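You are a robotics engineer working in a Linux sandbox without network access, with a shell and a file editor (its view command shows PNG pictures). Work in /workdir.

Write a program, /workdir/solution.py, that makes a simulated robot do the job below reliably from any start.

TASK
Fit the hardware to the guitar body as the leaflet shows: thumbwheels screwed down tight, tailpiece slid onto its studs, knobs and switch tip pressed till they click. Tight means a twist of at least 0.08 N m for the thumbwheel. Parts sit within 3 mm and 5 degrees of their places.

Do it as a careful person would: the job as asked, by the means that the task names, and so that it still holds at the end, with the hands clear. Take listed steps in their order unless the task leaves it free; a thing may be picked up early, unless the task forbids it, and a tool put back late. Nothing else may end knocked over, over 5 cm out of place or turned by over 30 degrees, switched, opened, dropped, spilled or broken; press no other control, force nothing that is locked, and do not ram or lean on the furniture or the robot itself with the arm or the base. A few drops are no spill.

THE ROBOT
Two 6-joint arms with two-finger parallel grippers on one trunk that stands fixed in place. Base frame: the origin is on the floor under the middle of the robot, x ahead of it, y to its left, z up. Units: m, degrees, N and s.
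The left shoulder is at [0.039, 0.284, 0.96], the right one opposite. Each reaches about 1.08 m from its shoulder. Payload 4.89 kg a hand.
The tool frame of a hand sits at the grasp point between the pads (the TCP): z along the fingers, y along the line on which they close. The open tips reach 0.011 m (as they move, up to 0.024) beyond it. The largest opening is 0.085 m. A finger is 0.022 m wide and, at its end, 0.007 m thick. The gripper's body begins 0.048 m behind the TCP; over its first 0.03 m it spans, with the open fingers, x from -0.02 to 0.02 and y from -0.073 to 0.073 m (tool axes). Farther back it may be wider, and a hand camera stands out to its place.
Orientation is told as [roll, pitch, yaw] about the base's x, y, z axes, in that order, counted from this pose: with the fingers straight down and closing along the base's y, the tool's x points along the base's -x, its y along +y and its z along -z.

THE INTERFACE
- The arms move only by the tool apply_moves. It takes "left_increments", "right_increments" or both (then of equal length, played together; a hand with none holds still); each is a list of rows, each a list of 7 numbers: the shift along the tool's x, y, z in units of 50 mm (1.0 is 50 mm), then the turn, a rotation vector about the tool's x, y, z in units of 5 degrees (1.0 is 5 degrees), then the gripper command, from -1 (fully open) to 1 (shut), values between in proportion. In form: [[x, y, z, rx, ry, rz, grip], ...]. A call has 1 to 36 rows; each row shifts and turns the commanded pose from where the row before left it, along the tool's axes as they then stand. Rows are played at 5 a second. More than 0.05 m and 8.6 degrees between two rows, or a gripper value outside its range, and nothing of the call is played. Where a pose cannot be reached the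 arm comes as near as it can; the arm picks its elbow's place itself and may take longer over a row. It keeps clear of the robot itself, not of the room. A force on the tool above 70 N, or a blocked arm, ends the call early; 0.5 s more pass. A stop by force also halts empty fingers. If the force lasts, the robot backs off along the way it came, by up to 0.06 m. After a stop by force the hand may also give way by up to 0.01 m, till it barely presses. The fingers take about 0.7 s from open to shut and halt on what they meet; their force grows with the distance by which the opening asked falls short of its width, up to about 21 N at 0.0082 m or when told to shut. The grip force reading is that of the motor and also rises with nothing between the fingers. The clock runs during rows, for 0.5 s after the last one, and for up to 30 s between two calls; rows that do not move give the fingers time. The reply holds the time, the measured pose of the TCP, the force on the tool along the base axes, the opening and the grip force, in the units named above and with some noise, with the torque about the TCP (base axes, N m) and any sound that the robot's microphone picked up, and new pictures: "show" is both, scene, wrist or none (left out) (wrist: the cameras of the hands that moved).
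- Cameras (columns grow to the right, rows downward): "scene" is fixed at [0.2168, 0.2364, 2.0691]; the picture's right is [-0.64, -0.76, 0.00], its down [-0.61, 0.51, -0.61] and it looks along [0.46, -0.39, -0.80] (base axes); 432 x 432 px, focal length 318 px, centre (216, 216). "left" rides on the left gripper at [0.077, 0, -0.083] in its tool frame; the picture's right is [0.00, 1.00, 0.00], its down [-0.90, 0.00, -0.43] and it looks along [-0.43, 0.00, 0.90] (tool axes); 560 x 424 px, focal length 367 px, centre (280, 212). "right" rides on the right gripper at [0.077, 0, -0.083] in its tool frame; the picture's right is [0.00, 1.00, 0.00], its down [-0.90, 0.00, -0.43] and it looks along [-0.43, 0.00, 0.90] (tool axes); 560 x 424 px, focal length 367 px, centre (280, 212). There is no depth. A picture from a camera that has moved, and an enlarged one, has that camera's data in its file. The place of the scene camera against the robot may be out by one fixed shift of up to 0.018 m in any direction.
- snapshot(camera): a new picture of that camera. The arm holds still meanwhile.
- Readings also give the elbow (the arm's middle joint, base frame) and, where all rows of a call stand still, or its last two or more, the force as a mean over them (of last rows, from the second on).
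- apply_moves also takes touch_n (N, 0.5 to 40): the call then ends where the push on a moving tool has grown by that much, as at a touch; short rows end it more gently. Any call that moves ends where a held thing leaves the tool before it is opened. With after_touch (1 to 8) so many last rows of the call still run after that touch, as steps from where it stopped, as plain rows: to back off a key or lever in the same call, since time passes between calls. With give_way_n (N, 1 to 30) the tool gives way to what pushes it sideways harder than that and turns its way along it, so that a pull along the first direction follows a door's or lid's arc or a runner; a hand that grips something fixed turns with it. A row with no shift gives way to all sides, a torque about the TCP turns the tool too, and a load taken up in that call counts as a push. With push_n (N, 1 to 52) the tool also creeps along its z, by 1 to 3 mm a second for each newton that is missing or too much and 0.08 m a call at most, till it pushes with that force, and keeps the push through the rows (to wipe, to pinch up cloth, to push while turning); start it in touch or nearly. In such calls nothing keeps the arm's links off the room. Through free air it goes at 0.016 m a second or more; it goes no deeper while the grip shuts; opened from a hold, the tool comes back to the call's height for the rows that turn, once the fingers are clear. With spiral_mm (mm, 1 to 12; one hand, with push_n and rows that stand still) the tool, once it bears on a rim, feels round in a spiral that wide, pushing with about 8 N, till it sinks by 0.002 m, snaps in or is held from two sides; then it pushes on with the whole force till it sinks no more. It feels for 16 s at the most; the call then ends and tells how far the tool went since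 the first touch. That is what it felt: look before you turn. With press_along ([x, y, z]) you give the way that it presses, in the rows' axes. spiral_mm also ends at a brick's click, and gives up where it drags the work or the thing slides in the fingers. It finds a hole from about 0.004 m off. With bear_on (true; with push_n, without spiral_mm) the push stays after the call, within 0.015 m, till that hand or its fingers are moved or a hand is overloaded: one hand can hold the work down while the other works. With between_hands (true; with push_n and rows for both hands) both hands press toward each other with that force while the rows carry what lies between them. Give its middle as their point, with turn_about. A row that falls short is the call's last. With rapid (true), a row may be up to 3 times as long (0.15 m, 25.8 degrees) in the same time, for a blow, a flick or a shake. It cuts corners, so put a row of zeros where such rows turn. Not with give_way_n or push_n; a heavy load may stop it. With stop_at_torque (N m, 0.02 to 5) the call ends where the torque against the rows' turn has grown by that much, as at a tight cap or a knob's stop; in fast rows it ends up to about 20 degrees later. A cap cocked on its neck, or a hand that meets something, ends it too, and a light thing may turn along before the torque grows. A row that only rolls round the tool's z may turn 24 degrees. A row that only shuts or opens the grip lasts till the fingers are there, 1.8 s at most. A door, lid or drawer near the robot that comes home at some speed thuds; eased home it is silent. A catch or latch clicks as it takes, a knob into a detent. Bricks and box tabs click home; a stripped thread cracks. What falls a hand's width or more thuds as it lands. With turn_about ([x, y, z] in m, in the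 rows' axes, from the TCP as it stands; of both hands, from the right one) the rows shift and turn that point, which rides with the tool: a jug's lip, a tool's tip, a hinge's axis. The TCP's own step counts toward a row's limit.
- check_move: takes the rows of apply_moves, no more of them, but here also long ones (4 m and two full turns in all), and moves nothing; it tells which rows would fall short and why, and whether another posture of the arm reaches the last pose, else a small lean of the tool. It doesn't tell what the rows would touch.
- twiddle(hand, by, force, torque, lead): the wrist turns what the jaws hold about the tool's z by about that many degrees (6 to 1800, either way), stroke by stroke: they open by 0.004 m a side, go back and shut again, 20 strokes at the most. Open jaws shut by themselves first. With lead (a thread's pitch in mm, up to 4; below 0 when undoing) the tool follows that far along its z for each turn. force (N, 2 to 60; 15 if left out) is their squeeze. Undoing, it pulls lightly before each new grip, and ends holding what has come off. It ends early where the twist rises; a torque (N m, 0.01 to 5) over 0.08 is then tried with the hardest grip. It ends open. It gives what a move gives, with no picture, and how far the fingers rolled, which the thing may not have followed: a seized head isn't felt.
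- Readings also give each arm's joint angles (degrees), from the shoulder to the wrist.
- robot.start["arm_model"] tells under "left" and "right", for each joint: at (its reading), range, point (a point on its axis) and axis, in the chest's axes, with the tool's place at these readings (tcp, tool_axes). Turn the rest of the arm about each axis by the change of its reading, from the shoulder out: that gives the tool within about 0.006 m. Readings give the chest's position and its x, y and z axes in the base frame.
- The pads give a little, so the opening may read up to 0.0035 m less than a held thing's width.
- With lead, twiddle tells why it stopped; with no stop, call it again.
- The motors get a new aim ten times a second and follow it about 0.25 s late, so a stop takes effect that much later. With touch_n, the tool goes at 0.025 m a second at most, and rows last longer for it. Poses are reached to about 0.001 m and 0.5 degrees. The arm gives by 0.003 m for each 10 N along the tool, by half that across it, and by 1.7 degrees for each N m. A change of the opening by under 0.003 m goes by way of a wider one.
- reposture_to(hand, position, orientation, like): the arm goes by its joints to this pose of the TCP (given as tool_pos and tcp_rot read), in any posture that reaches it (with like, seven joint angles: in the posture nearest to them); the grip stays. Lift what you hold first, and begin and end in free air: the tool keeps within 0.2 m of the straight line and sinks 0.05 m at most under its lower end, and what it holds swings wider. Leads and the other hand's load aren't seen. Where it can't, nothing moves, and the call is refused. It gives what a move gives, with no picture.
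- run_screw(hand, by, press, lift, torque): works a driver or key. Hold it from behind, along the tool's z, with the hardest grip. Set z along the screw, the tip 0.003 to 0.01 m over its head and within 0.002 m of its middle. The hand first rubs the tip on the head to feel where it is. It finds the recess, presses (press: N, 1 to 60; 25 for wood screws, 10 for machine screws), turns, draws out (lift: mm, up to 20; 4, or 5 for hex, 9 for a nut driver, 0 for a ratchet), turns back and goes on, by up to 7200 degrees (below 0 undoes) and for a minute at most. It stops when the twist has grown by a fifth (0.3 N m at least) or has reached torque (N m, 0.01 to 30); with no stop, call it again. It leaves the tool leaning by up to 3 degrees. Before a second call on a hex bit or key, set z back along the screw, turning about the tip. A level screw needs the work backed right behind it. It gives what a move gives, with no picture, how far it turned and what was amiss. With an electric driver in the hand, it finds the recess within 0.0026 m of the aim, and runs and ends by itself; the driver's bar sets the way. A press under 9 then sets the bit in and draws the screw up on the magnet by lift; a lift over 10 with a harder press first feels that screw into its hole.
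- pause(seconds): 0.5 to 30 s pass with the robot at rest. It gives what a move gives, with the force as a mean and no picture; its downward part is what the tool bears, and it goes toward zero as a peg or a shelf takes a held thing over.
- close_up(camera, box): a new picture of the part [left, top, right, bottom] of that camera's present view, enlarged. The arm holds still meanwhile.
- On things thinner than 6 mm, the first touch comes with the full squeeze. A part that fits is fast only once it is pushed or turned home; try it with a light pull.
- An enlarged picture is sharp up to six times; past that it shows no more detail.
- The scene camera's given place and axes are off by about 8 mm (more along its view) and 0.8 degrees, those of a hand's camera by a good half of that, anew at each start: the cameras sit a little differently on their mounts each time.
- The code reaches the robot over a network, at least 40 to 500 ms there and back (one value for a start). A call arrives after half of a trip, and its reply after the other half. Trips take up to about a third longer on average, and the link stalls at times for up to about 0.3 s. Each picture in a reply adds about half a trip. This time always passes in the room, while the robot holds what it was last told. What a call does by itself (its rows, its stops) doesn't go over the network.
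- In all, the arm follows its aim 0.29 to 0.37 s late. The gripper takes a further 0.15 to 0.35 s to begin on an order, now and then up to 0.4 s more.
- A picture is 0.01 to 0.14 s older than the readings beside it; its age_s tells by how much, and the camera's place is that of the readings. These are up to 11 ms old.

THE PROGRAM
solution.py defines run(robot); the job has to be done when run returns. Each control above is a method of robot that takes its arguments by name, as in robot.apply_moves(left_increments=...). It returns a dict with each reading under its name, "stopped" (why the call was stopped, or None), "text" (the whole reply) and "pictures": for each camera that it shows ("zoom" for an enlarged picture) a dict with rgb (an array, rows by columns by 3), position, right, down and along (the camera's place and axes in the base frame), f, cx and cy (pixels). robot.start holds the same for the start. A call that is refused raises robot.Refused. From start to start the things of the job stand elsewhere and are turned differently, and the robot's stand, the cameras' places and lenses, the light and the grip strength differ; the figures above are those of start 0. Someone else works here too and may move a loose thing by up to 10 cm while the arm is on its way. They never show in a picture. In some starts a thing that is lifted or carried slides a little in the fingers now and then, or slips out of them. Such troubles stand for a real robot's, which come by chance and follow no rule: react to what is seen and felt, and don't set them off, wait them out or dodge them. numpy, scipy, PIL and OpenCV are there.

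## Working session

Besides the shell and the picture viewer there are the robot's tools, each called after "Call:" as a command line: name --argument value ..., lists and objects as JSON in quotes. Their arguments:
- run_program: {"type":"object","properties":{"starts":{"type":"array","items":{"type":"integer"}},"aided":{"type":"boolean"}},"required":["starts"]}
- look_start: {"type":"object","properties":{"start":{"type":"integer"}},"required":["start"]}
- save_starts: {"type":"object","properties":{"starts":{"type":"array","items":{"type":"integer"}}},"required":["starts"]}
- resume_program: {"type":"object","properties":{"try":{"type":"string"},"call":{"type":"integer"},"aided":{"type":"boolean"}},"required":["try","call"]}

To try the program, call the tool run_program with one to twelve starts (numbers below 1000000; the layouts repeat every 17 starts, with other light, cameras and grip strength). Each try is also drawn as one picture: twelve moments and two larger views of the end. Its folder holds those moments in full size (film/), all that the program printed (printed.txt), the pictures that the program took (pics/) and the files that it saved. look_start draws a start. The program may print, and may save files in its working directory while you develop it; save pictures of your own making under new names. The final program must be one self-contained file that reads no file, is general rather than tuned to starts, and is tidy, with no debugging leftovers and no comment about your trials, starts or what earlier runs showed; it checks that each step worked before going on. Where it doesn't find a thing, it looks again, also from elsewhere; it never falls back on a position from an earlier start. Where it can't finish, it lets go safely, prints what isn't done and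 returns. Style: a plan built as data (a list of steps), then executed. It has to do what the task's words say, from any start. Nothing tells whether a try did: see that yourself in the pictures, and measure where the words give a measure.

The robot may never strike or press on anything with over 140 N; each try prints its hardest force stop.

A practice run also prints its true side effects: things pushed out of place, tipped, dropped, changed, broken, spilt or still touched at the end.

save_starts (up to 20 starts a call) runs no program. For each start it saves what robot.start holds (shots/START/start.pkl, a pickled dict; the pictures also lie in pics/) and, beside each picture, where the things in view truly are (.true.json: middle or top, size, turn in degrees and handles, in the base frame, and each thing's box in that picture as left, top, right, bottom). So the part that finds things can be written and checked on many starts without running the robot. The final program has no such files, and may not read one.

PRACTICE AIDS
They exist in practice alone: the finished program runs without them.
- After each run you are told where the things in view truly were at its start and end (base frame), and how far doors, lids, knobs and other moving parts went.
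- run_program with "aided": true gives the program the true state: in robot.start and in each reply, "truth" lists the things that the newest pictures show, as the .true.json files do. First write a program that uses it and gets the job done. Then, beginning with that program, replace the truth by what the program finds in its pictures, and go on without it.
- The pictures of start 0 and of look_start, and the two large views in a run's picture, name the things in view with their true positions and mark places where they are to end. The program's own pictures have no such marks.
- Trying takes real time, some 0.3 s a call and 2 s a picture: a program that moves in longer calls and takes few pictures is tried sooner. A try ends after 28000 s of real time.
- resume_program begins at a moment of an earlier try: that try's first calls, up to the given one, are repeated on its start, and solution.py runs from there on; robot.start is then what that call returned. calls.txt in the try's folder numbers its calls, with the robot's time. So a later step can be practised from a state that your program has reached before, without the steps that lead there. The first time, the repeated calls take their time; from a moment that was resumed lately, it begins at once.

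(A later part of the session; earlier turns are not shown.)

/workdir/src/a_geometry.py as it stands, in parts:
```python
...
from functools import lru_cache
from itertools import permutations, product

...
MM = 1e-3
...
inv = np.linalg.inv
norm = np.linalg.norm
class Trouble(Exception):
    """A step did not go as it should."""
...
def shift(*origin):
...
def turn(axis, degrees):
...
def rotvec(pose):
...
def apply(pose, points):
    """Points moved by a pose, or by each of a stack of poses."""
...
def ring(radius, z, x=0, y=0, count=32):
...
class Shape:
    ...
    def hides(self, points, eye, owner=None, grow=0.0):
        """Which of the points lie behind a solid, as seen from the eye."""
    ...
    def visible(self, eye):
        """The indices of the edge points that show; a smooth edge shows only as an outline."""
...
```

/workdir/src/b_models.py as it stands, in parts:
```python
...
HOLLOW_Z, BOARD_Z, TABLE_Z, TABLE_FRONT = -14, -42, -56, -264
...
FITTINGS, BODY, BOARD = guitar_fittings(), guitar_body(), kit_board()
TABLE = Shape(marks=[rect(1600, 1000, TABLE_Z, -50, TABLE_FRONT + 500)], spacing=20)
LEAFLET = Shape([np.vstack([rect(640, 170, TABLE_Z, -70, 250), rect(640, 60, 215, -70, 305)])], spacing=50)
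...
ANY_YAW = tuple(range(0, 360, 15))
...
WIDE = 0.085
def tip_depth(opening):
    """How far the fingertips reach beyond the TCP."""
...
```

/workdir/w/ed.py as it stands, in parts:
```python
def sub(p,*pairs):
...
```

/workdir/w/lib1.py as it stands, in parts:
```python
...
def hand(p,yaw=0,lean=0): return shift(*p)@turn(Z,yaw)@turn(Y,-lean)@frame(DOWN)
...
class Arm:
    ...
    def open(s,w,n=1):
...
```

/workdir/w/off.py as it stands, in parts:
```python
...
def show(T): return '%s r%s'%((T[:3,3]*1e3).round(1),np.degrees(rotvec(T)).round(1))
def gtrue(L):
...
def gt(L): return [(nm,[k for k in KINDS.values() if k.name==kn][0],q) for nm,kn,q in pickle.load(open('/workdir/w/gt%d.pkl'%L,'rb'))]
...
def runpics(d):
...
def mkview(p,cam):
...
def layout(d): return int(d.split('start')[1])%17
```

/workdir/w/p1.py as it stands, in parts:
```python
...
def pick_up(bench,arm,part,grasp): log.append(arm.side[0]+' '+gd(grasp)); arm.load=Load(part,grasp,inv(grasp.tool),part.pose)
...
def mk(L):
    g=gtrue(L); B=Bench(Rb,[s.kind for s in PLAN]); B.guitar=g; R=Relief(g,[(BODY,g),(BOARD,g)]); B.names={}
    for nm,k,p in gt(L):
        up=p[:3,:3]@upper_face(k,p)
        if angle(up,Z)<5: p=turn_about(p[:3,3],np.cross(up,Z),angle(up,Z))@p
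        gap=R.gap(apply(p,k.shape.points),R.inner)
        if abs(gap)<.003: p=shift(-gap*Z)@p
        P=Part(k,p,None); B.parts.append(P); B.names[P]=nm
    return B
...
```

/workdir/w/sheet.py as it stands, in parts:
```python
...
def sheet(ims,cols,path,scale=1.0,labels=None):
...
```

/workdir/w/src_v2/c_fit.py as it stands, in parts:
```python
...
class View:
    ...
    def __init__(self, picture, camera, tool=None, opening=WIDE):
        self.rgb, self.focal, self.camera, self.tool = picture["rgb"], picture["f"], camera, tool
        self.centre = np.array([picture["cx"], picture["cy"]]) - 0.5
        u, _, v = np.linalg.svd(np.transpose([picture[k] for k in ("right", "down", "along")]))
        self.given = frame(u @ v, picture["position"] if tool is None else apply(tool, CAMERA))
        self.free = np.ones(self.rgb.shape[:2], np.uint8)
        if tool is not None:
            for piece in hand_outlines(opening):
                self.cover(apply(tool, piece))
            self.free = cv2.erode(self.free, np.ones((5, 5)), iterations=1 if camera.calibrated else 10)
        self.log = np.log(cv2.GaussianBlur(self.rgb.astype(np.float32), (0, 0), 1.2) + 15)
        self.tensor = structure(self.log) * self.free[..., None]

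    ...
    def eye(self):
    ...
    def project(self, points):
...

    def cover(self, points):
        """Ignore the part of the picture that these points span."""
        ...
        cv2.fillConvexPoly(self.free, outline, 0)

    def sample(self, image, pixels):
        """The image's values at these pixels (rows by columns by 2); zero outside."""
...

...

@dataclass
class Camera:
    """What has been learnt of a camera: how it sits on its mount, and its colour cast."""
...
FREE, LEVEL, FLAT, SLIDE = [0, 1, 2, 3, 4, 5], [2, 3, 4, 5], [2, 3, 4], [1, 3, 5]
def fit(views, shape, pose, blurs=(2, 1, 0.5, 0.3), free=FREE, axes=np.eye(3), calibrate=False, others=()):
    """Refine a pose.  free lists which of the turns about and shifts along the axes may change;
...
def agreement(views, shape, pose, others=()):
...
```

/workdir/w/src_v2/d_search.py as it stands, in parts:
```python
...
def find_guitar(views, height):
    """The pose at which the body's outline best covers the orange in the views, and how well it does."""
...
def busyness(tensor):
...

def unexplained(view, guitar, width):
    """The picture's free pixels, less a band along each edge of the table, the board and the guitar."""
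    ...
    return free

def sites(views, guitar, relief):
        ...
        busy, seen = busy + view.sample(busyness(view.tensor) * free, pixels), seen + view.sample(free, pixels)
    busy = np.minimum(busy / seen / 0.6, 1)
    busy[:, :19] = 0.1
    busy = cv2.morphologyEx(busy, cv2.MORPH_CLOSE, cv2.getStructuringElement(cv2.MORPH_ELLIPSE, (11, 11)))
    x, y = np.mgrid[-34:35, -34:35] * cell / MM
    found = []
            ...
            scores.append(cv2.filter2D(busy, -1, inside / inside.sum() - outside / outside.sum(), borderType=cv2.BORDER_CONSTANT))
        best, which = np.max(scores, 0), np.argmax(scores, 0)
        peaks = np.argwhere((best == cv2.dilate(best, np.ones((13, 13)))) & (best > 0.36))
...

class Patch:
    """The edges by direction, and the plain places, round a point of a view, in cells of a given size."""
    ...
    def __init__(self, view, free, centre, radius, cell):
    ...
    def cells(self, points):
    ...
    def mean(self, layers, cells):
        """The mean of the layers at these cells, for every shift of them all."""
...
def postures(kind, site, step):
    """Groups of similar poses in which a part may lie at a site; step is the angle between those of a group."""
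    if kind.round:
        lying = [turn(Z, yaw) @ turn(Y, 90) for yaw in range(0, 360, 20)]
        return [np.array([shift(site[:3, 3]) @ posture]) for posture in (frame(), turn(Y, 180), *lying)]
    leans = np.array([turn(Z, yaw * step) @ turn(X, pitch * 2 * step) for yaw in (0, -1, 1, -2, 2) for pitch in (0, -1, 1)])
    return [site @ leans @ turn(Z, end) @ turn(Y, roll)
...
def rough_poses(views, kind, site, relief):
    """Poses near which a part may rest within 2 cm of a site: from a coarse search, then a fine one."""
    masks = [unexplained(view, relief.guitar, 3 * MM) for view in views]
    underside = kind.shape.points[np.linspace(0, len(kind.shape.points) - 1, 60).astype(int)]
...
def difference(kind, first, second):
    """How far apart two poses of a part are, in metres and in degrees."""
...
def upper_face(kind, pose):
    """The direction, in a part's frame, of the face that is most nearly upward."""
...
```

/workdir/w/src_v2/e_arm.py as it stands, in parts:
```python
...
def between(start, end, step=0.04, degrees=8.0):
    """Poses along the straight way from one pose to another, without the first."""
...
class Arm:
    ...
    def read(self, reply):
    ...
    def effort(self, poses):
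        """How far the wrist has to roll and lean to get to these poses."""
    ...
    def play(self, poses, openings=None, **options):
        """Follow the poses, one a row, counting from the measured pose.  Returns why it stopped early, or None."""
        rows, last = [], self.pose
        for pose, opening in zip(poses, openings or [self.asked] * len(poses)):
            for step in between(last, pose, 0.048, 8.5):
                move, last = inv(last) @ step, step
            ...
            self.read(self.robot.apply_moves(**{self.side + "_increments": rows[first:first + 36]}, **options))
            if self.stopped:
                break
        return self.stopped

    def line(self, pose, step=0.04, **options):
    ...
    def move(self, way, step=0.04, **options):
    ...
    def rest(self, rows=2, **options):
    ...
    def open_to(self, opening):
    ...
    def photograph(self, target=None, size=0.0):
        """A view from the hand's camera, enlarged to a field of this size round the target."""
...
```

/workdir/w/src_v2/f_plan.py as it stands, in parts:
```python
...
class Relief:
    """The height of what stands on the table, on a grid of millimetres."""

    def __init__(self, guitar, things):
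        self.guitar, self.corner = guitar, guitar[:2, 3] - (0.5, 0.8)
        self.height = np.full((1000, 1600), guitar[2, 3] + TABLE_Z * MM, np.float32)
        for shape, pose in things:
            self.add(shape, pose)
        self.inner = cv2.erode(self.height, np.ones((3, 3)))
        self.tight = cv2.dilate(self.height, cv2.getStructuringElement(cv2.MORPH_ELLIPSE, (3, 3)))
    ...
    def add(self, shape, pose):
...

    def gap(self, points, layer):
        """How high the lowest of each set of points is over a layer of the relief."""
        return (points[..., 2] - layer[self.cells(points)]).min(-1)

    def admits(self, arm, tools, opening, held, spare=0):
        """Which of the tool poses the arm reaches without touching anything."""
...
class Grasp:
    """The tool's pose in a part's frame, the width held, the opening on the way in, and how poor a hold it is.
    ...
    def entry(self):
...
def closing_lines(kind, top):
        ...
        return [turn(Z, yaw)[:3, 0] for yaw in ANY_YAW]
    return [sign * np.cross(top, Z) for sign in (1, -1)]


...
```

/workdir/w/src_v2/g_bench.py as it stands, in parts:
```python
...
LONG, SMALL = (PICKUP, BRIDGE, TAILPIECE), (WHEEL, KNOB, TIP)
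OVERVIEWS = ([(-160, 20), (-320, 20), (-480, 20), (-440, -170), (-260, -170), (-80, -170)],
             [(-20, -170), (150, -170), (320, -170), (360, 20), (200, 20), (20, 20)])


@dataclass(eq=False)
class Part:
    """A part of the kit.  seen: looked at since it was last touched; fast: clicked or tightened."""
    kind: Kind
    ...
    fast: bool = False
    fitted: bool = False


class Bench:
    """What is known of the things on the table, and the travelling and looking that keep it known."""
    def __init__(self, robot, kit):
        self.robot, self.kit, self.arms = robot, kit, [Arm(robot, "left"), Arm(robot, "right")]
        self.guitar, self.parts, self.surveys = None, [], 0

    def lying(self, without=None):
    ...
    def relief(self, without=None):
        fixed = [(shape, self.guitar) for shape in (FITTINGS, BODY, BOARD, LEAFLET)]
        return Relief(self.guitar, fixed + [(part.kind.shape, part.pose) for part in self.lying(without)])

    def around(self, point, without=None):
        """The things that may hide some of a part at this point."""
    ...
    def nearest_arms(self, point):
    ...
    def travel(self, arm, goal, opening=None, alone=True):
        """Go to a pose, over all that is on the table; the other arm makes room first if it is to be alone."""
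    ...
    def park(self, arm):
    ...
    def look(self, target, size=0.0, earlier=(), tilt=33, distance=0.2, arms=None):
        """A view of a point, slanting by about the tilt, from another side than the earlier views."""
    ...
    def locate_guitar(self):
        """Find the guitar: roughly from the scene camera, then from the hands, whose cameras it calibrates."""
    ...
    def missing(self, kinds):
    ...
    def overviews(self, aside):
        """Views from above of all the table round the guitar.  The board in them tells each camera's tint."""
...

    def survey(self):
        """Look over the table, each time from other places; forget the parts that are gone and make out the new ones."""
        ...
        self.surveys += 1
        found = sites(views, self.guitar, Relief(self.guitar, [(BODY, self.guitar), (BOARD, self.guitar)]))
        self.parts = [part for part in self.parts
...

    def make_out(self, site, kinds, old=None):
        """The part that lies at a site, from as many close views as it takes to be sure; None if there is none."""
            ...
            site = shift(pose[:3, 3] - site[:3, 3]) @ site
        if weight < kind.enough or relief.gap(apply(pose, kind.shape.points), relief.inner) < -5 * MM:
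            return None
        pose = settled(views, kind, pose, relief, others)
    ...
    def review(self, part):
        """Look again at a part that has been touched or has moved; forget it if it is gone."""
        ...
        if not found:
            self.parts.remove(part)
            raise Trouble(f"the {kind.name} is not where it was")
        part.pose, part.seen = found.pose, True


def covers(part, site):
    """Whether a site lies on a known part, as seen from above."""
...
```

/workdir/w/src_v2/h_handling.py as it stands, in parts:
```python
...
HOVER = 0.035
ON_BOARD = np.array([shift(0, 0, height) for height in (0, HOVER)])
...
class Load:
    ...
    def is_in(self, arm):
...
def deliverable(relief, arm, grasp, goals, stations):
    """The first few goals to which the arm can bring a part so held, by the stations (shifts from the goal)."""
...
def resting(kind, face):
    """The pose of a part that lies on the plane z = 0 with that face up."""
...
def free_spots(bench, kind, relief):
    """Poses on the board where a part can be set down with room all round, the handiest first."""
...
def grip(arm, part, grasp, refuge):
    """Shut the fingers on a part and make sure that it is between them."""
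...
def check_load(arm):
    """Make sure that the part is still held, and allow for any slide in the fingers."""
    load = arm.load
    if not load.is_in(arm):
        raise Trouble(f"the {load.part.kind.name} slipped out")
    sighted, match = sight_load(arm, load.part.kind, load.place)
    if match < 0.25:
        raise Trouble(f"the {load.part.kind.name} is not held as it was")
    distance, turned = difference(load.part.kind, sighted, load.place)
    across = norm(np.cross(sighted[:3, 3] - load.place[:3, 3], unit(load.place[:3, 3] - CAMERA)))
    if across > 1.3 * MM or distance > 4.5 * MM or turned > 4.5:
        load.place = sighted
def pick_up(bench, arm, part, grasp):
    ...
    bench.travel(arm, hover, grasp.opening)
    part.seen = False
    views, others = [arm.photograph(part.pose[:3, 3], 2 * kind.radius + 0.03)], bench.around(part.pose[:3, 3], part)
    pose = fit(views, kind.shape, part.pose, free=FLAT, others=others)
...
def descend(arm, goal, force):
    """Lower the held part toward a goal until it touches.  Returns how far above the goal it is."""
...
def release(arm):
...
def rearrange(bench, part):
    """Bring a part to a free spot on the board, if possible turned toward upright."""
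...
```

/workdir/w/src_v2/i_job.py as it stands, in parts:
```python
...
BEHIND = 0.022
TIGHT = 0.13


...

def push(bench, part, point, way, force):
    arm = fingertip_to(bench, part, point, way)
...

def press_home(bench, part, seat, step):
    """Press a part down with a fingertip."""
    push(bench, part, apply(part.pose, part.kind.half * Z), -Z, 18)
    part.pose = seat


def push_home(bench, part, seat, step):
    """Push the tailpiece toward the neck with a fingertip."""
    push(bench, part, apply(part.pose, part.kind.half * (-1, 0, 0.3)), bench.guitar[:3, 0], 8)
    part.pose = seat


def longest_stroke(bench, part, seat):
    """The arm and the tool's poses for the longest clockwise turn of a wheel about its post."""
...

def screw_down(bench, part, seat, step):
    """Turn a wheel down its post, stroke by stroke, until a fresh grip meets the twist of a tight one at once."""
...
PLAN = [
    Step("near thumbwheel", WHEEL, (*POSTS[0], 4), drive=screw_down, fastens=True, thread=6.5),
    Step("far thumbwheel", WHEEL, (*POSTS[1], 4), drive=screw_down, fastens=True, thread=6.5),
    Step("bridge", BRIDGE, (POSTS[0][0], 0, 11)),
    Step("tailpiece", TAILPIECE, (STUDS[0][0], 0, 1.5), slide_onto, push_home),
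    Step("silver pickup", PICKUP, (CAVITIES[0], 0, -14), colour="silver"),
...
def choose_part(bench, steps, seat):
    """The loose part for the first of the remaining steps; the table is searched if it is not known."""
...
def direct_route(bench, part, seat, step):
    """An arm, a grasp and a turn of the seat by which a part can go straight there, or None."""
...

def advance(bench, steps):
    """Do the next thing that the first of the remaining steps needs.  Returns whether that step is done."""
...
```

```bash
cd /workdir && python - <<'E'
import sys; sys.path.insert(0,'w')
from ed import sub
sub('src/c_fit.py',
('''                self.cover(apply(tool, piece))
''','''                cv2.fillConvexPoly(self.free, self.outline(apply(tool, piece)), 0)
'''),
(('    def cover(self, points):','    def sample('),'''    def outline(self, points):
        """The corners of the part of the picture that these points span."""
        return cv2.convexHull(self.project(points).clip(-1e4, 1e4).round().astype(np.int32))

'''))
sub('src/d_search.py',
(('def unexplained(','    busy = np.minimum(busy / seen'),'''def unexplained(view, relief, width):
    """The picture's free pixels, less the known parts and a band along each edge of the table, the board and the guitar."""
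    free, guitar = view.free.astype(np.float32), relief.guitar
    band = width * view.focal / (view.eye[2] - guitar[2, 3] + 0.04)
    for shape in (TABLE, BOARD, BODY, FITTINGS):
        i = shape.visible(apply(inv(guitar), view.eye))
        ends = [shape.points[i] + end * MM * shape.tangents[i] * shape.length[i, None] for end in (-0.5, 0.5)]
        lines = view.project(apply(guitar, np.stack(ends, 1))).clip(-1e4, 1e4).astype(np.int32)
        cv2.polylines(free, list(lines), False, 0, int(band * (1.3 if shape is BODY else 1)))
    for part in relief.parts:
        outline = view.outline(apply(part.pose, part.kind.shape.corners))
        cv2.polylines(cv2.fillConvexPoly(free, outline, 0), [outline], True, 0, int(band))
    return free


def sites(views, relief, lost):
    """Where the views show a long or a small thing that the known shapes do not explain.

    Returns two lists of poses, the likeliest first; a long thing lies along its pose's y.
    Less will do near the point, if any, where a part was lost."""
    guitar, cell, size = relief.guitar, 2 * MM, (609, 228)
    places = apply(guitar @ shift(-0.66, TABLE_FRONT * MM - 0.036, 0), np.dstack([*np.indices(size), np.zeros(size)]) * cell)
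    places[..., 2] = cv2.medianBlur(relief.height[relief.cells(places)], 5) + 0.01
    likely = 0 if lost is None else 0.25 / (1 + (norm(places - lost, axis=-1) / 0.15) ** 2)
    busy, seen = 0.1, 0.5
    for view in views:
        free, pixels = unexplained(view, relief, 7 * MM), view.project(places)
        coarse = apply(inv(guitar), places[1::3, 1::3])
        hidden = BODY.hides(coarse.reshape(-1, 3), apply(inv(guitar), view.eye)).reshape(coarse.shape[:2])
        shown = np.kron(~hidden, np.ones((3, 3), np.float32))
        busy = busy + shown * view.sample(busyness(view.tensor) * free, pixels)
        seen = seen + shown * view.sample(free, pixels)
'''),
('best, which = np.max(scores, 0), np.argmax(scores, 0)','best, which = np.max(scores, 0) + likely, np.argmax(scores, 0)'),
('unexplained(view, relief.guitar, 3 * MM)','unexplained(view, relief, 3 * MM)'),
('for yaw in (0, -1, 1, -2, 2) for pitch in (0, -1, 1)])','for yaw, pitch in product((0, -1, 1, -2, 2), repeat=2)])'))
sub('src/f_plan.py',
('''    def __init__(self, guitar, things):
        self.guitar, self.corner = guitar, guitar[:2, 3] - (0.5, 0.8)
''','''    def __init__(self, guitar, parts):
        self.guitar, self.parts, self.corner = guitar, parts, guitar[:2, 3] - (0.5, 0.8)
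'''),
('''        for shape, pose in things:
            self.add(shape, pose)
''','''        for shape in (FITTINGS, BODY, BOARD, LEAFLET):
            self.add(shape, guitar)
        for part in parts:
            self.add(part.kind.shape, part.pose)
'''),
('''    def gap(self, points, layer):
        """How high the lowest of each set of points is over a layer of the relief."""
        return (points[..., 2] - layer[self.cells(points)]).min(-1)
''','''    def gaps(self, points, layer):
        """How high the points are over a layer of the relief."""
        return points[..., 2] - layer[self.cells(points)]

    def gap(self, points, layer):
        return self.gaps(points, layer).min(-1)
'''),
('''    return [sign * np.cross(top, Z) for sign in (1, -1)]
''','''    return [sign * line for line in (np.cross(top, Z), Z) for sign in (1, -1)]
'''),
('''        if kind.round:
            length, height, half = abs(along[2]) * kind.half[2], abs(top[2]) * kind.half[2], kind.half[0]
''','''        if kind.round and closing[2]:
            length, height, half, entries = 0.6 * kind.half[0], kind.half[0], kind.half[2], [(7, 0, 1), (3, 0, 1.6)]
        elif kind.round:
            length, height, half = abs(along[2]) * kind.half[2], abs(top[2]) * kind.half[2], kind.half[0]
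'''))
sub('src/e_arm.py',
('''        """Follow the poses, one a row, counting from the measured pose.  Returns why it stopped early, or None."""
''','''        """Follow the poses, one a row, counting from the measured pose.  Returns why it stopped early, or None.

        A load that has left the fingers is a trouble."""
'''),
('''            if self.stopped:
                break
''','''            if self.load and not self.load.is_in(self):
                raise Trouble(f"the {self.load.part.kind.name} slipped out")
            if self.stopped:
                break
'''))
sub('src/g_bench.py',
('self.guitar, self.parts, self.surveys = None, [], 0','self.guitar, self.parts, self.surveys, self.lost = None, [], 0, None'),
('''        fixed = [(shape, self.guitar) for shape in (FITTINGS, BODY, BOARD, LEAFLET)]
        return Relief(self.guitar, fixed + [(part.kind.shape, part.pose) for part in self.lying(without)])
''','''        return Relief(self.guitar, self.lying(without))
'''),
(('        found = sites(views, self.guitar','    def make_out('),'''        self.parts = [part for part in self.parts if part.fitted or agreement(views, part.kind.shape, part.pose) > 0.2]
        known = len(self.parts)
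        for kinds, places in zip((LONG, SMALL), sites(views, self.relief(), self.lost)):
            while places and self.missing(kinds):
                site = places.pop(0)
                if not any(covers(part, site) for part in self.parts[known:]):
                    part = self.make_out(site, kinds)
                    if part and self.missing([part.kind]):
                        self.parts.append(part)

'''),
('''        if weight < kind.enough or relief.gap(apply(pose, kind.shape.points), relief.inner) < -5 * MM:
''','''        if weight < kind.enough or np.mean(relief.gaps(apply(pose, kind.shape.points), relief.inner) < -3 * MM) > 0.3:
'''),
('''            self.parts.remove(part)
            raise Trouble(f"the {kind.name} is not where it was")
''','''            self.parts.remove(part)
            self.lost = centre
            raise Trouble(f"the {kind.name} is not where it was")
'''))
sub('src/h_handling.py',
('''    """Make sure that the part is still held, and allow for any slide in the fingers."""
    load = arm.load
    if not load.is_in(arm):
        raise Trouble(f"the {load.part.kind.name} slipped out")
''','''    """Allow for any slide in the fingers that shows across the camera's line of sight."""
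    load = arm.load
'''),
('''    distance, turned = difference(load.part.kind, sighted, load.place)
''',''),
('if across > 1.3 * MM or distance > 4.5 * MM or turned > 4.5:','if across > 1.3 * MM or difference(load.part.kind, sighted, load.place)[1] > 4.5:'),
(('    part.seen = False\n    raise Trouble(f"the {part.kind.name} cannot be gripped")',None),'''    return nudge(bench, part)


def fingertip_plans(bench, relief, point, way, length):
    """Arms and tool poses that put a shut fingertip just before a point, with room to push that far along a way."""
    yaws = ANY_YAW if way[2] else np.degrees(np.arctan2(way[1], way[0])) + np.array([90, 270])
    centre = point - way * (0.013 if way[2] else 0.017)
    for lean, arm in product((0, 12, -12, 24, -24, 36, -36, 45, -45), bench.nearest_arms(point)):
        corner = np.array([6 * MM * np.sign(lean), 0, tip_depth(0) - 5 * MM])
        tools = np.array([shift(centre) @ turn(Z, yaw) @ turn(Y, 180 - lean) @ shift(-corner) for yaw in yaws])
        for station in (HOVER * Z, *np.outer(np.linspace(0, 0.009 + length, 5), way)):
            tools = tools[relief.admits(arm, shift(station) @ tools, 0, 0, 4)]
        if len(tools):
            yield arm, tools[arm.effort(tools).argmin()]


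def push(bench, part, pushes, force):
    """Make the first of the pushes (point, way, length) for which a fingertip has room, with that force at most."""
    relief = bench.relief(part)
    part.seen = False
    for point, way, length in pushes:
        for arm, tool in fingertip_plans(bench, relief, point, way, length):
            bench.travel(arm, shift(HOVER * Z) @ tool, 0)
            if arm.line(tool, touch_n=4):
                raise Trouble(f"the fingertip met something at the {part.kind.name}")
            clicks = arm.clicks
            arm.move((0.016 + length) * way, touch_n=force)
            part.fast = part.fast or arm.clicks > clicks
            arm.move(-0.006 * way)
            arm.move((HOVER + 0.01) * Z)
            return way * length
    raise Trouble(f"the {part.kind.name} is out of a fingertip's reach")


def nudge(bench, part):
    """Push a part that the fingers cannot get round toward level, open ground."""
    relief, centre, points = bench.relief(part), part.pose[:3, 3], apply(part.pose, part.kind.shape.points)
    halo, floor, found = np.vstack(points[::8, None] + ring(0.02, 0, count=12)), points[:, 2].min(), []
    for yaw, length, height in product(ANY_YAW, (0.008, 0.02, 0.035), (floor + 7.5 * MM, centre[2] + 5 * MM)):
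        way = turn(Z, yaw)[:3, 0]
        sunk = (relief.gaps(points + np.linspace(0, length, 6)[:, None, None] * way, relief.inner) < -3 * MM).mean(1)
        if sunk.max() < sunk[0] + 0.08 and apply(inv(bench.guitar), centre + length * way)[1] > (TABLE_FRONT + 35) * MM:
            local = (points - centre) @ turn(Z, yaw)[:3, :3]
            behind = centre + way * local[np.abs(local[:, 1]) < 0.012, 0].min()
            uneven = np.abs(relief.height[relief.cells(halo + length * way)] - floor) > 3 * MM
            found.append((uneven.mean() + length + height, np.array([*behind[:2], height]), way, length))
    moved = push(bench, part, [entry[1:] for entry in sorted(found, key=lambda entry: entry[0])], 6)
    part.pose = shift(moved) @ part.pose


def put_back(bench, arm):
    """Set the held part down on a free spot, or where it came from.  The fingers open only once it is down."""
    load, kind, relief = arm.load, arm.load.part.kind, bench.relief()
    held = Grasp(inv(load.place), arm.opening, arm.opening)
    spots = free_spots(bench, kind, relief) @ resting(kind, upper_face(kind, load.refuge))
    goal = (*deliverable(relief, arm, held, spots, ON_BOARD), load.refuge)[0]
    bench.travel(arm, shift(HOVER * Z) @ goal @ held.tool)
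    if descend(arm, shift(-4 * MM * Z) @ goal, 3) > 0.014:
        descend(arm, shift(-4 * MM * Z) @ goal, 6)
    release(arm)


def write_off(bench, arm):
    """Note that the held part has fallen, most likely onto what is under the hand."""
    part, relief = arm.load.part, bench.relief()
    pose, arm.load = arm.pose @ arm.load.place, None
    part.pose, part.seen = shift(-relief.gap(apply(pose, part.kind.shape.points), relief.inner) * Z) @ pose, False


def let_go(bench):
    """Free the hands after a trouble."""
    for arm, _ in product(bench.arms, range(4)):
        with suppress(Trouble, bench.robot.Refused):
            if arm.load and not arm.load.is_in(arm):
                write_off(bench, arm)
            elif arm.load:
                arm.rest(1)
                put_back(bench, arm)
'''))
sub('src/i_job.py',
('TIGHT = 0.13\n','TIGHT, TIGHT_ENOUGH = 0.14, 0.105\n'),
(('def push(bench','def longest_stroke('),'''def press_home(bench, part, seat, step):
    """Press a part down with a fingertip."""
    push(bench, part, [(apply(part.pose, part.kind.half * Z), -Z, 6 * MM)], 18)
    part.pose = seat


def push_home(bench, part, seat, step):
    """Push the tailpiece toward the neck with a fingertip."""
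    push(bench, part, [(apply(part.pose, part.kind.half * (-1, 0, 0.3)), bench.guitar[:3, 0], 3 * MM)], 8)
    part.pose = seat


'''),
(('def screw_down(','@dataclass\nclass Step'),'''def twist_felt(arm, seat):
    """The torque about a post with which its wheel resists the hand."""
    return (arm.torque + np.cross(arm.pose[:3, 3] - seat[:3, 3], arm.force))[2]


def tighten(arm, stroke, seat):
    """Turn a wheel on in small steps from a fresh grip.  Returns the greatest twist that it bore for three steps."""
    arm.open_to(0)
    twists, best = [0, 0], 0
    for pose in between(arm.pose, stroke[3], degrees=3):
        arm.line(pose)
        twists.append(twist_felt(arm, seat))
        best = max(best, np.mean(twists[-3:]))
        if best > TIGHT:
            break
    return best


def screw_down(bench, part, seat, step):
    """Turn a wheel down its post, stroke by stroke; whenever it resists, measure whether it is tight."""
    arm, stroke = longest_stroke(bench, part, seat)
    opening, turned, resists = 2 * part.kind.half[0] + 0.01, 0, False
    bench.travel(arm, shift(HOVER * Z) @ stroke[0], opening)
    part.seen = False
    arm.line(shift(0.014 * Z) @ stroke[0])
    arm.line(stroke[0], touch_n=4)
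    if norm(arm.pose[:3, 3] - stroke[0][:3, 3]) > 2.5 * MM:
        raise Trouble(f"the fingers met something at the {step.name}")
    while not part.fast and turned < 360 * (step.thread + 2):
        start = arm.pose
        if resists:
            part.fast, resists = tighten(arm, stroke, seat) > TIGHT_ENOUGH, False
        else:
            resists = arm.play([start, *stroke[1:]], [0] * len(stroke), stop_at_torque=TIGHT) or twist_felt(arm, seat) > 0.08
        done = np.degrees(norm(rotvec(inv(start) @ arm.pose)))
        turned += done
        arm.open_to(opening)
        if not part.fast:
            arm.play(stroke[:max(round(done / 8), 1)][::-1])
    arm.move(HOVER * Z, 0.02)
    part.pose = seat


'''))
E
cat > w/s2.py <<'E'
from off import *
for d in sys.argv[1:]:
    o=runpics(d); S=pickle.load(open('/workdir/runs/%s/state.pkl'%d,'rb')); g=S[-1]['guitar']; L=layout(d)
    cams={s:Camera(m,True,t) for s,(m,t) in zip(('left','right'),S[-1]['cams'])}
    V=[mkview(p,Camera()) for p in o[1:3]]; pose,sc=find_guitar(V,.8); f=fit(V,BODY,pose,(12,10,8,6,4),FLAT)
    print(d,'coarse %.2f'%sc,show(inv(g)@pose),show(inv(g)@f))
    V=[mkview(p,cams[p['side']]) for p in o[15:27]]; t=time.time(); F=sites(V,Relief(g,[]),None)
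    P=[(k,g@inv(gtrue(L))@p) for nm,k,p in gt(L)]; out=[]
    for rnd in(0,1):
        out.append([next((i for i,s in enumerate(F[rnd]) if norm((s-p)[:2,3])<.02),None) for k,p in P if k.round==rnd]+['of %d'%len(F[rnd])])
    print('  ',out,'%.1fs'%(time.time()-t),'agree',np.round([agreement(V,k.shape,p) for k,p in P],2),np.round([agreement(V,k.shape,shift(.04,.03,0)@p) for k,p in P],2).max(),np.round([agreement(V,k.shape,shift(.006,.005,0)@p) for k,p in P],2).max())
E
cd w && python s2.py 016_start3{4,5,6} 016_start4{1,5,6}
```

```text
016_start34 coarse 0.79 [ 2.7 -9.5  4.2] r[ 0.   0.  -1.8] [-3.3 -9.2  4.2] r[ 0.   0.  -1.4]
   [[5, 1, 0, 3, 2, 'of 27'], [0, 10, 1, 5, 3, 'of 45']] 1.3s agree [0.26 0.14 0.14 0.16 0.13 0.14 0.17 0.15 0.16 0.32] 0.05 0.19
016_start35 coarse 0.76 [  3.  -10.1   4. ] r[0. 0. 0.] [-0.4 -3.   4. ] r[0. 0. 0.]
   [[5, 8, 0, 1, 7, 'of 30'], [1, 3, 2, 4, 0, 'of 52']] 1.2s agree [0.35 0.44 0.26 0.25 0.3  0.21 0.28 0.21 0.36 0.39] 0.04 0.07
016_start36 coarse 0.82 [-2.1 -4.8  4.3] r[0.  0.  0.2] [-5.7 -2.   4.3] r[ 0.   0.  -0.3]
   [[3, 2, 4, 0, 1, 'of 26'], [5, 11, 4, 18, 1, 'of 53']] 1.3s agree [0.43 0.32 0.41 0.27 0.31 0.17 0.18 0.19 0.25 0.28] 0.04 0.07
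016_start41 coarse 0.76 [ 2.9 -0.3  4.2] r[0.  0.  0.1] [-2.   0.9  4.2] r[ 0.   0.  -0.2]
   [[2, 1, 3, 0, 4, 'of 32'], [0, 14, 6, 2, 27, 'of 54']] 1.5s agree [0.35 0.35 0.42 0.28 0.35 0.35 0.31 0.23 0.24 0.23] 0.05 0.12
016_start45 coarse 0.80 [ 3.1 -5.1  4.3] r[ 0.   0.  -0.1] [-0.8  0.5  4.3] r[ 0.   0.  -0.1]
   [[4, 1, 0, 2, 3, 'of 26'], [10, 0, 1, 19, 12, 'of 49']] 1.8s agree [0.29 0.28 0.45 0.26 0.2  0.26 0.37 0.45 0.37 0.28] 0.04 0.07
016_start46 coarse 0.71 [-2.1 -5.1  4.4] r[0. 0. 0.] [-1.5 -1.2  4.4] r[ 0.   0.  -0.3]
   [[2, 1, 11, 0, 8, 'of 31'], [2, 1, 32, 10, 3, 'of 52']] 1.7s agree [0.42 0.49 0.31 0.28 0.31 0.25 0.25 0.32 0.32 0.42] 0.04 0.07
```

```bash
cd /workdir/w && cat > s3.py <<'E'
from off import *
import off
src=open('/workdir/src/d_search.py').read(); i=src.index('def sites('); j=src.index('class Patch')
exec(src[i:j].replace('    x, y = np.mgrid','    DBG.append(busy)\n    x, y = np.mgrid')); DBG=[]
ims=[]
for d in sys.argv[1:]:
    o=runpics(d); S=pickle.load(open('/workdir/runs/%s/state.pkl'%d,'rb')); g=S[-1]['guitar']
    cams={s:Camera(m,True,t) for s,(m,t) in zip(('left','right'),S[-1]['cams'])}
    V=[mkview(p,cams[p['side']]) for p in o[15:27]]; F=sites(V,Relief(g,[]),None)
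    im=cv2.resize(np.dstack([(DBG[-1].T*255).astype(np.uint8)]*3),None,fx=2,fy=2)
    for r in(0,1):
        for k,s in enumerate(F[r][:25]):
            x,y=(apply(inv(g),s[:3,3])[:2]*1e3+[660,300]).astype(int); cv2.putText(im,str(k),(x-5,y+5-12*r),0,.45,[(255,0,0),(0,255,0)][r],1)
    ims.append(im[::1])
sheet(ims,1,'s3.png')
E
python s3.py 016_start46 016_start45
```

```text
(no output)
```

View /workdir/w/s3.png

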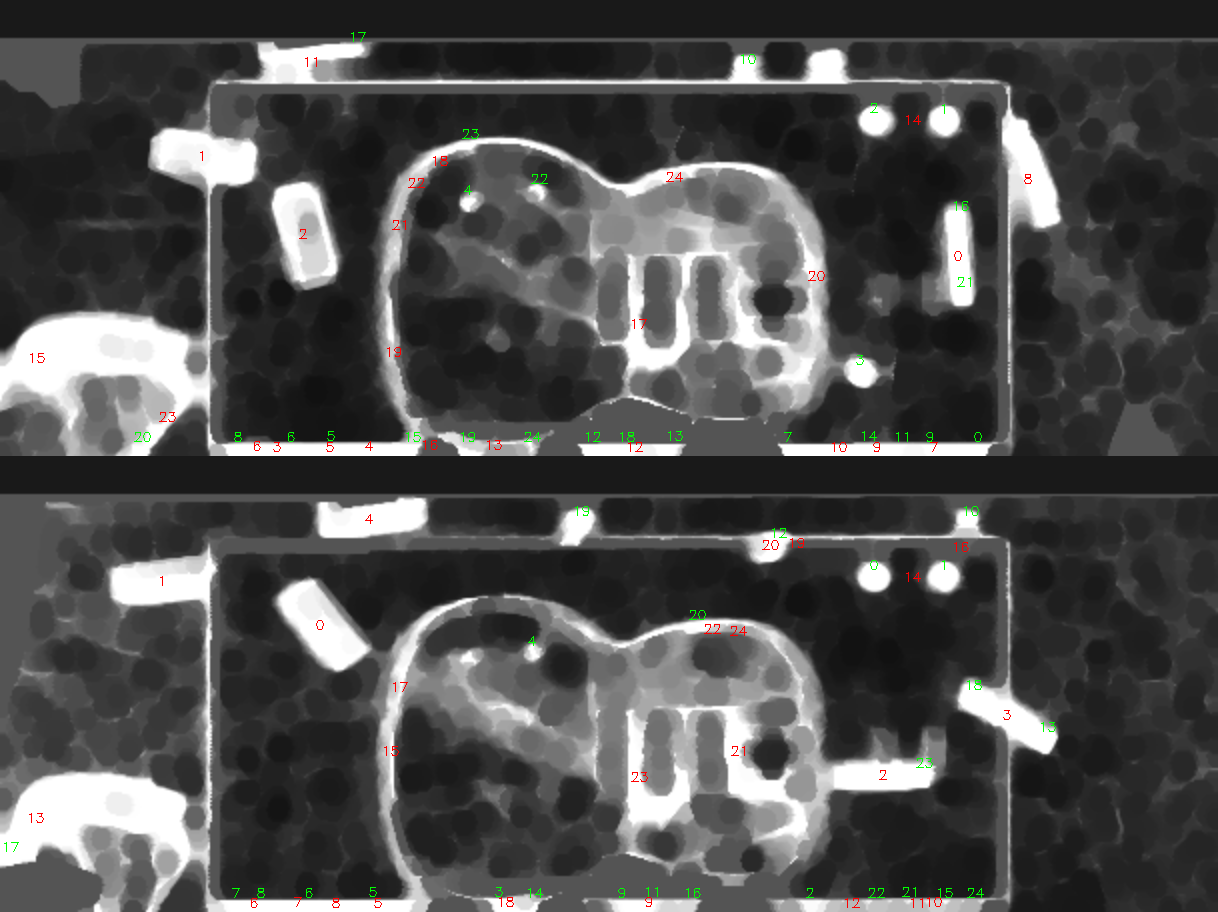

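```bash
cd /workdir && python - <<'E'
import sys; sys.path.insert(0,'w')
from ed import sub
sub('src/a_geometry.py',('from itertools import permutations, product','from itertools import permutations, product, zip_longest'))
sub('src/d_search.py',
('(1.3 if shape is BODY else 1)','(2 if shape is BODY else 1)'),
(('def sites(','    x, y = np.mgrid'),'''def novelty(views, earlier, relief, places):
    """How much shows at each place that the known things do not explain: edges,
    or, given earlier views from the same viewpoints, a change of colour."""
    total, seen, coarse = 0.1, 0.5, apply(inv(relief.guitar), places[1::3, 1::3])
    for view, old in zip_longest(views, earlier):
        pixels = view.project(places)
        hidden = BODY.hides(coarse.reshape(-1, 3), apply(inv(relief.guitar), view.eye)).reshape(coarse.shape[:2])
        free = view.sample(unexplained(view, relief, (3 if old else 7) * MM), pixels) * np.kron(~hidden, np.ones((3, 3)))
        if old:
            free *= old.sample(old.free, old.project(places))
            change = view.sample(view.log, pixels) - old.sample(old.log, old.project(places))
            change = norm(change - np.median(change[free > 0], 0), axis=-1)
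            signal = change ** 2 / (change ** 2 + 0.3 ** 2)
        else:
            signal = view.sample(busyness(view.tensor), pixels)
        total, seen = total + signal * free, seen + free
    return np.minimum(total / seen / 0.6, 1)


def sites(views, earlier, relief, lost):
    """Where the views show a long or a small thing that is not known yet.

    Returns two lists of poses, the likeliest first; a long thing lies along its pose's y.
    A thing is likelier near the point where one was lost; while none was, it is unlikely on the guitar."""
    guitar, cell, size = relief.guitar, 2 * MM, (609, 234)
    places = apply(guitar @ shift(-0.66, TABLE_FRONT * MM - 0.036, 0), np.dstack([*np.indices(size), np.zeros(size)]) * cell)
    places[..., 2] = cv2.medianBlur(relief.height[relief.cells(places)], 5) + 0.01
    if lost is None:
        likely = -0.25 * (relief.loose[relief.cells(places)] > guitar[2, 3] - MM)
    else:
        likely = 0.2 / (1 + (norm(places - lost, axis=-1) / 0.15) ** 2)
    busy = novelty(views, earlier, relief, places)
    busy[:, :19] = busy[:, -13:] = 0.1
    busy = cv2.morphologyEx(busy, cv2.MORPH_CLOSE, cv2.getStructuringElement(cv2.MORPH_ELLIPSE, (11, 11)))
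'''))
sub('src/g_bench.py',
('self.guitar, self.parts, self.surveys, self.lost = None, [], 0, None','self.guitar, self.parts, self.lost = None, [], None\n        self.first_views, self.surveys = [], 0'),
(('    def survey(self):','    def make_out('),'''    def revisit(self, view):
        arm = next(arm for arm in self.arms if arm.camera is view.camera)
        self.travel(arm, view.tool, WIDE)
        return arm.photograph()

    def survey(self):
        """Look over the table, forget the parts that are gone and make out the new ones.

        After a loss it looks for what has changed since the first time; then it looks from other places."""
        earlier = [] if self.surveys % 3 else self.first_views
        views = [self.revisit(view) for view in earlier] or self.overviews(ASIDES[self.surveys % 3])
        self.parts = [part for part in self.parts if part.fitted or agreement(views, part.kind.shape, part.pose) > 0.09]
        self.surveys, known = self.surveys + 1, len(self.parts)
        for kinds, places in zip((LONG, SMALL), sites(views, earlier, self.relief(), self.lost)):
            for site in places[:25]:
                if self.missing(kinds) and not any(covers(part, site) for part in self.parts[known:]):
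                    part = self.make_out(site, kinds)
                    if part and self.missing([part.kind]):
                        self.parts.append(part)
        if not self.first_views:
            self.first_views, relief = views, self.relief()
            for view in views:
                view.free = unexplained(view, relief, 3 * MM)

'''),
('            self.lost = centre\n','            self.lost, self.surveys = centre, 0\n'),
('''(200, 20), (20, 20)])
''','''(200, 20), (20, 20)])
ASIDES = ((0, 0, 0), (70, -40, 0), (-70, 40, 0))
'''))
sub('src/i_job.py',
(('def advance(',None),'''def seat_of(bench, step):
    return bench.guitar @ shift(np.multiply(step.seat, MM) + step.kind.half * Z)


def is_within(kind, pose, seat, across, height, degrees):
    """Whether a pose is within so many millimetres across and in height, and so many degrees, of a seat."""
    offset = apply(inv(seat), pose[:3, 3]) / MM
    return norm(offset[:2]) < across and abs(offset[2]) < height and difference(kind, pose, seat)[1] < degrees


def advance(bench, steps):
    """Do the next thing that the first of the remaining steps needs.  Returns whether that step is done."""
    step = steps[0]
    seat = seat_of(bench, step)
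    part = choose_part(bench, steps, seat)
    if not part.seen:
        bench.review(part)
    if is_within(part.kind, part.pose, seat, 2.2, 1.6, 4) and (part.fast or not step.fastens):
        part.fitted = step
    elif is_within(part.kind, part.pose, seat, 4, step.thread + 6, 12):
        step.drive(bench, part, seat, step)
    elif upper_face(part.kind, part.pose)[2] > 0.5 and (route := direct_route(bench, part, seat, step)):
        arm, grasp, goal = route
        pick_up(bench, arm, part, grasp)
        step.put(bench, arm, goal, step)
    else:
        rearrange(bench, part)
    return part.fitted is step


def carry_out(bench, steps):
    """Work at the first of the remaining steps until it is seen to be done.  Returns whether it is."""
    for _ in range(20):
        try:
            if advance(bench, steps):
                return True
        except (Trouble, bench.robot.Refused) as trouble:
            print(f"{steps[0].name}: {trouble}")
            let_go(bench)
    return False


def inspect(bench):
    """Look the guitar over.  Returns the steps whose parts, not being fast, are no longer seen in their seats."""
    views, undone = [], []
    for x in (-0.135, -0.135, 0, 0):
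        views.append(bench.look(apply(bench.guitar, x * X), 0, views[-1:], tilt=25))
    for step, part in product(PLAN, bench.parts):
        if part.fitted is step and not step.fastens:
            others = bench.around(part.pose[:3, 3], part)
            pose = fit(views, part.kind.shape, part.pose, others=others)
            if agreement(views, part.kind.shape, pose, others) < 0.25 or not is_within(part.kind, pose, seat_of(bench, step), 2.2, 2, 4):
                part.fitted, part.seen = None, False
                undone.append(step)
    return undone


def work_through(bench, steps):
    while steps and carry_out(bench, steps):
        steps.pop(0)


def run(robot):
    bench, steps = Bench(robot, [step.kind for step in PLAN]), list(PLAN)
    try:
        bench.locate_guitar()
        work_through(bench, steps)
        if not steps:
            steps = inspect(bench)
            work_through(bench, steps)
    except (Trouble, robot.Refused) as trouble:
        print(trouble)
    for arm in bench.arms:
        with suppress(Trouble, robot.Refused):
            bench.park(arm)
    print("Not done: " + ", ".join(step.name for step in steps) if steps else "All the hardware is fitted.")
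'''))
sub('src/g_bench.py',
('''    """A part of the kit.  seen: looked at since it was last touched; fast: clicked or tightened."""''',
'''    """A part of the kit.  seen: looked at since it was last touched; staged: set down on a free spot;
    fast: clicked or tightened; fitted: the step that it has completed."""'''),
('    fitted: bool = False\n','    fitted: object = None\n'))
E
cd w && sed -i 's/sites(V,Relief(g,\[\]),None)/sites(V,[],Relief(g,[]),None)/' s2.py && python s2.py 016_start3{4,5,6} 016_start4{1,5,6} | grep -v coarse | cut -c1-70; sed -i 's/R=Relief(g,\[(BODY,g),(BOARD,g)\])/R=Relief(g,[])/' p1.py; python p1.py 0 2 3 7 12 2>&1 | cut -c1-260; grep -h "MAKE_OUT.*pickup" ../runs/016*/spy.txt | sed 's/.*MAKE_OUT//' | cut -c1-150
```

```text
   [[4, 1, 0, 3, 2, 'of 13'], [0, 5, 1, 3, 2, 'of 25']] 1.3s agree [0.
   [[2, 4, 0, 1, 3, 'of 14'], [1, 3, 2, 4, 0, 'of 28']] 1.2s agree [0.
   [[3, 2, 4, 0, 1, 'of 11'], [3, 8, 2, 9, 0, 'of 26']] 1.3s agree [0.
   [[2, 1, 3, 0, 4, 'of 14'], [0, 5, 2, 1, 7, 'of 31']] 1.3s agree [0.
   [[4, 1, 0, 2, 3, 'of 11'], [2, 0, 1, 7, 3, 'of 26']] 1.5s agree [0.
   [[2, 1, 4, 0, 3, 'of 11'], [1, 0, 13, 3, 2, 'of 27']] 1.3s agree [0
0 [0.94 0.01] 17s stroke l 184 lean 0 stroke l 112 lean 32 
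   bridge: r c5.5 cant-24 lean24 op6 off-3 | stage[   0. -170.] | l c1.0 lean8 op7 off-1 
   tailpiece: r c2.3 END lean0 op7 off0 | stage[   0. -170.] | l c0.9 lean8 op7 off1 
   switch tip: r c2.7 lean40 op7 off-4 
   second knob: r c2.4 lean24 op7 off-1 | stage[260. -80.] | r c1.8 lean66 op7 off2 | stage[260. -80.] | r c1.7 lean24 op7 off-2
2 [0.89 0.01] 3s stroke l 184 lean 0 stroke l 120 lean 8 
   tailpiece: r c2.4 END lean8 op7 off0 | stage[   0. -170.] | l c0.7 lean0 op7 off-0
3 [0.83 0.01] 2s stroke l 184 lean 0 stroke l 184 lean 0 
   tailpiece: HO r c1.7 lean0 op7 off-20 > c2.0 lean16 op7 off18 | HO r c1.7 lean0 op7 off-20 > c2.0 lean16 op7 off18 | l c0.7 lean0 op7 off-0 
   second knob: r c1.8 lean24 op7 off0 | stage[260. -80.] | r c1.1 lean8 op7 off-1
7 [0.83 0.01] 2s stroke l 184 lean 0 stroke l 184 lean 0 
   switch tip: l c4.8 lean45 op7 off-0 | stage[   0. -185.] | r c1.3 lean16 op7 off-2
12 [0.83 0.01] 2s stroke l 184 lean 0 stroke l 184 lean 0 
   silver pickup: HO l c1.7 lean0 op7 off-20 > c2.0 lean16 op7 off18 | l c0.8 lean0 op7 off0
 [-338.  -82.  -31.] ('pickup', '[-335.8  -79.   -28.7] r[  0.   -0.  158.1] tilt0', 'bright 0.11 sd 0.32 warm 0.27')
 [-306. -238.  -45.] ('pickup', '[-302.9 -241.9  -43.8] r[ -0.    0.  102.4] tilt0', 'bright -0.48 sd 0.22 warm 0.30')
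 [-440. -214.  -31.] ('pickup', '[-439.  -215.5  -28.6] r[-0.  -0.  38.3] tilt0', 'bright 0.62 sd 0.36 warm 0.47')
 [-352. -114.  -31.] ('pickup', '[-350.2 -111.9  -28.9] r[-0.  -0.  62.1] tilt0', 'bright -0.03 sd 0.16 warm 0.20')
 [-494. -156.  -45.] ('pickup', '[-491.  -154.1  -42.9] r[ -0.   -0.  134.5] tilt0', 'bright 0.53 sd 0.29 warm 0.50')
 [-312. -240.  -45.] ('pickup', '[-312.  -244.   -43.8] r[ 0.  -0.  92.7] tilt0', 'bright -0.57 sd 0.28 warm 0.31')
 [-448. -200.  -45.] ('pickup', '[-443.7 -196.4  -29.1] r[ 0.  -0.  86.2] tilt0', 'bright -0.88 sd 0.28 warm 0.30')
 [-276. -234.  -45.] ('pickup', '[-275.1 -232.9  -34.2] r[ 24.7 -22.6  70.7] tilt31', 'bright -0.14 sd 0.64 warm 0.42')
 [-360.  -86.  -31.] ('pickup', '[-357.5  -84.3  -28.2] r[-0.   0.  11.8] tilt0', 'bright 0.63 sd 0.46 warm 0.49')
 [-275. -233.  -34.] ('pickup', '[-280.6 -252.3  -41.5] r[ 60.3 -74.6  60.3] tilt90', 'bright 0.06 sd 0.52 warm 0.44')
 [-384. -116.  -31.] ('pickup', '[-383.2 -114.7  -29.8] r[  0.   -0.  173.5] tilt0', 'bright -0.99 sd 0.31 warm 0.28')
 [-456. -238.  -45.] ('pickup', '[-457.9 -237.9  -42.9] r[-0.  -0.  77.4] tilt0', 'bright 0.16 sd 0.35 warm 0.50')
 [-516. -154.  -45.] ('pickup', '[-515.2 -152.8  -42.9] r[ -0.   -0.  157.1] tilt0', 'bright -0.44 sd 0.08 warm 0.22')
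 [-340. -132.  -31.] ('pickup', '[-336.3 -130.7  -28.7] r[  0.   -0.  141.3] tilt0', 'bright -0.14 sd 0.29 warm 0.21')
 [-498. -174.  -45.] ('pickup', '[-496.1 -173.7  -43.1] r[-0.  -0.  83.3] tilt0', 'bright -0.81 sd 0.32 warm 0.28')
 [-290. -238.  -45.] ('pickup', '[-289.2 -240.8  -42.7] r[ 0.  -0.  82.7] tilt0', 'bright 0.59 sd 0.38 warm 0.51')
 [-458. -144.  -45.] ('pickup', '[-451.8 -143.2  -30.1] r[-15.9 -13.8  99.5] tilt18', 'bright -0.97 sd 0.24 warm 0.21')
 [-356.  -68.  -31.] ('pickup', '[-354.2  -66.2  -28.9] r[  0.   -0.  165.3] tilt0', 'bright 0.75 sd 0.29 warm 0.49')
 [-352. -238.  -45.] ('pickup', '[-347.8 -254.6  -40.8] r[ 64.7 -72.1  64.7] tilt90', 'bright -0.31 sd 0.25 warm 0.42')
 [-182. -208.  -31.] ('pickup', '[-174.4 -197.1  -27.4] r[107.4 -30.4 111. ] tilt88', 'bright -0.25 sd 0.27 warm 0.32')
```

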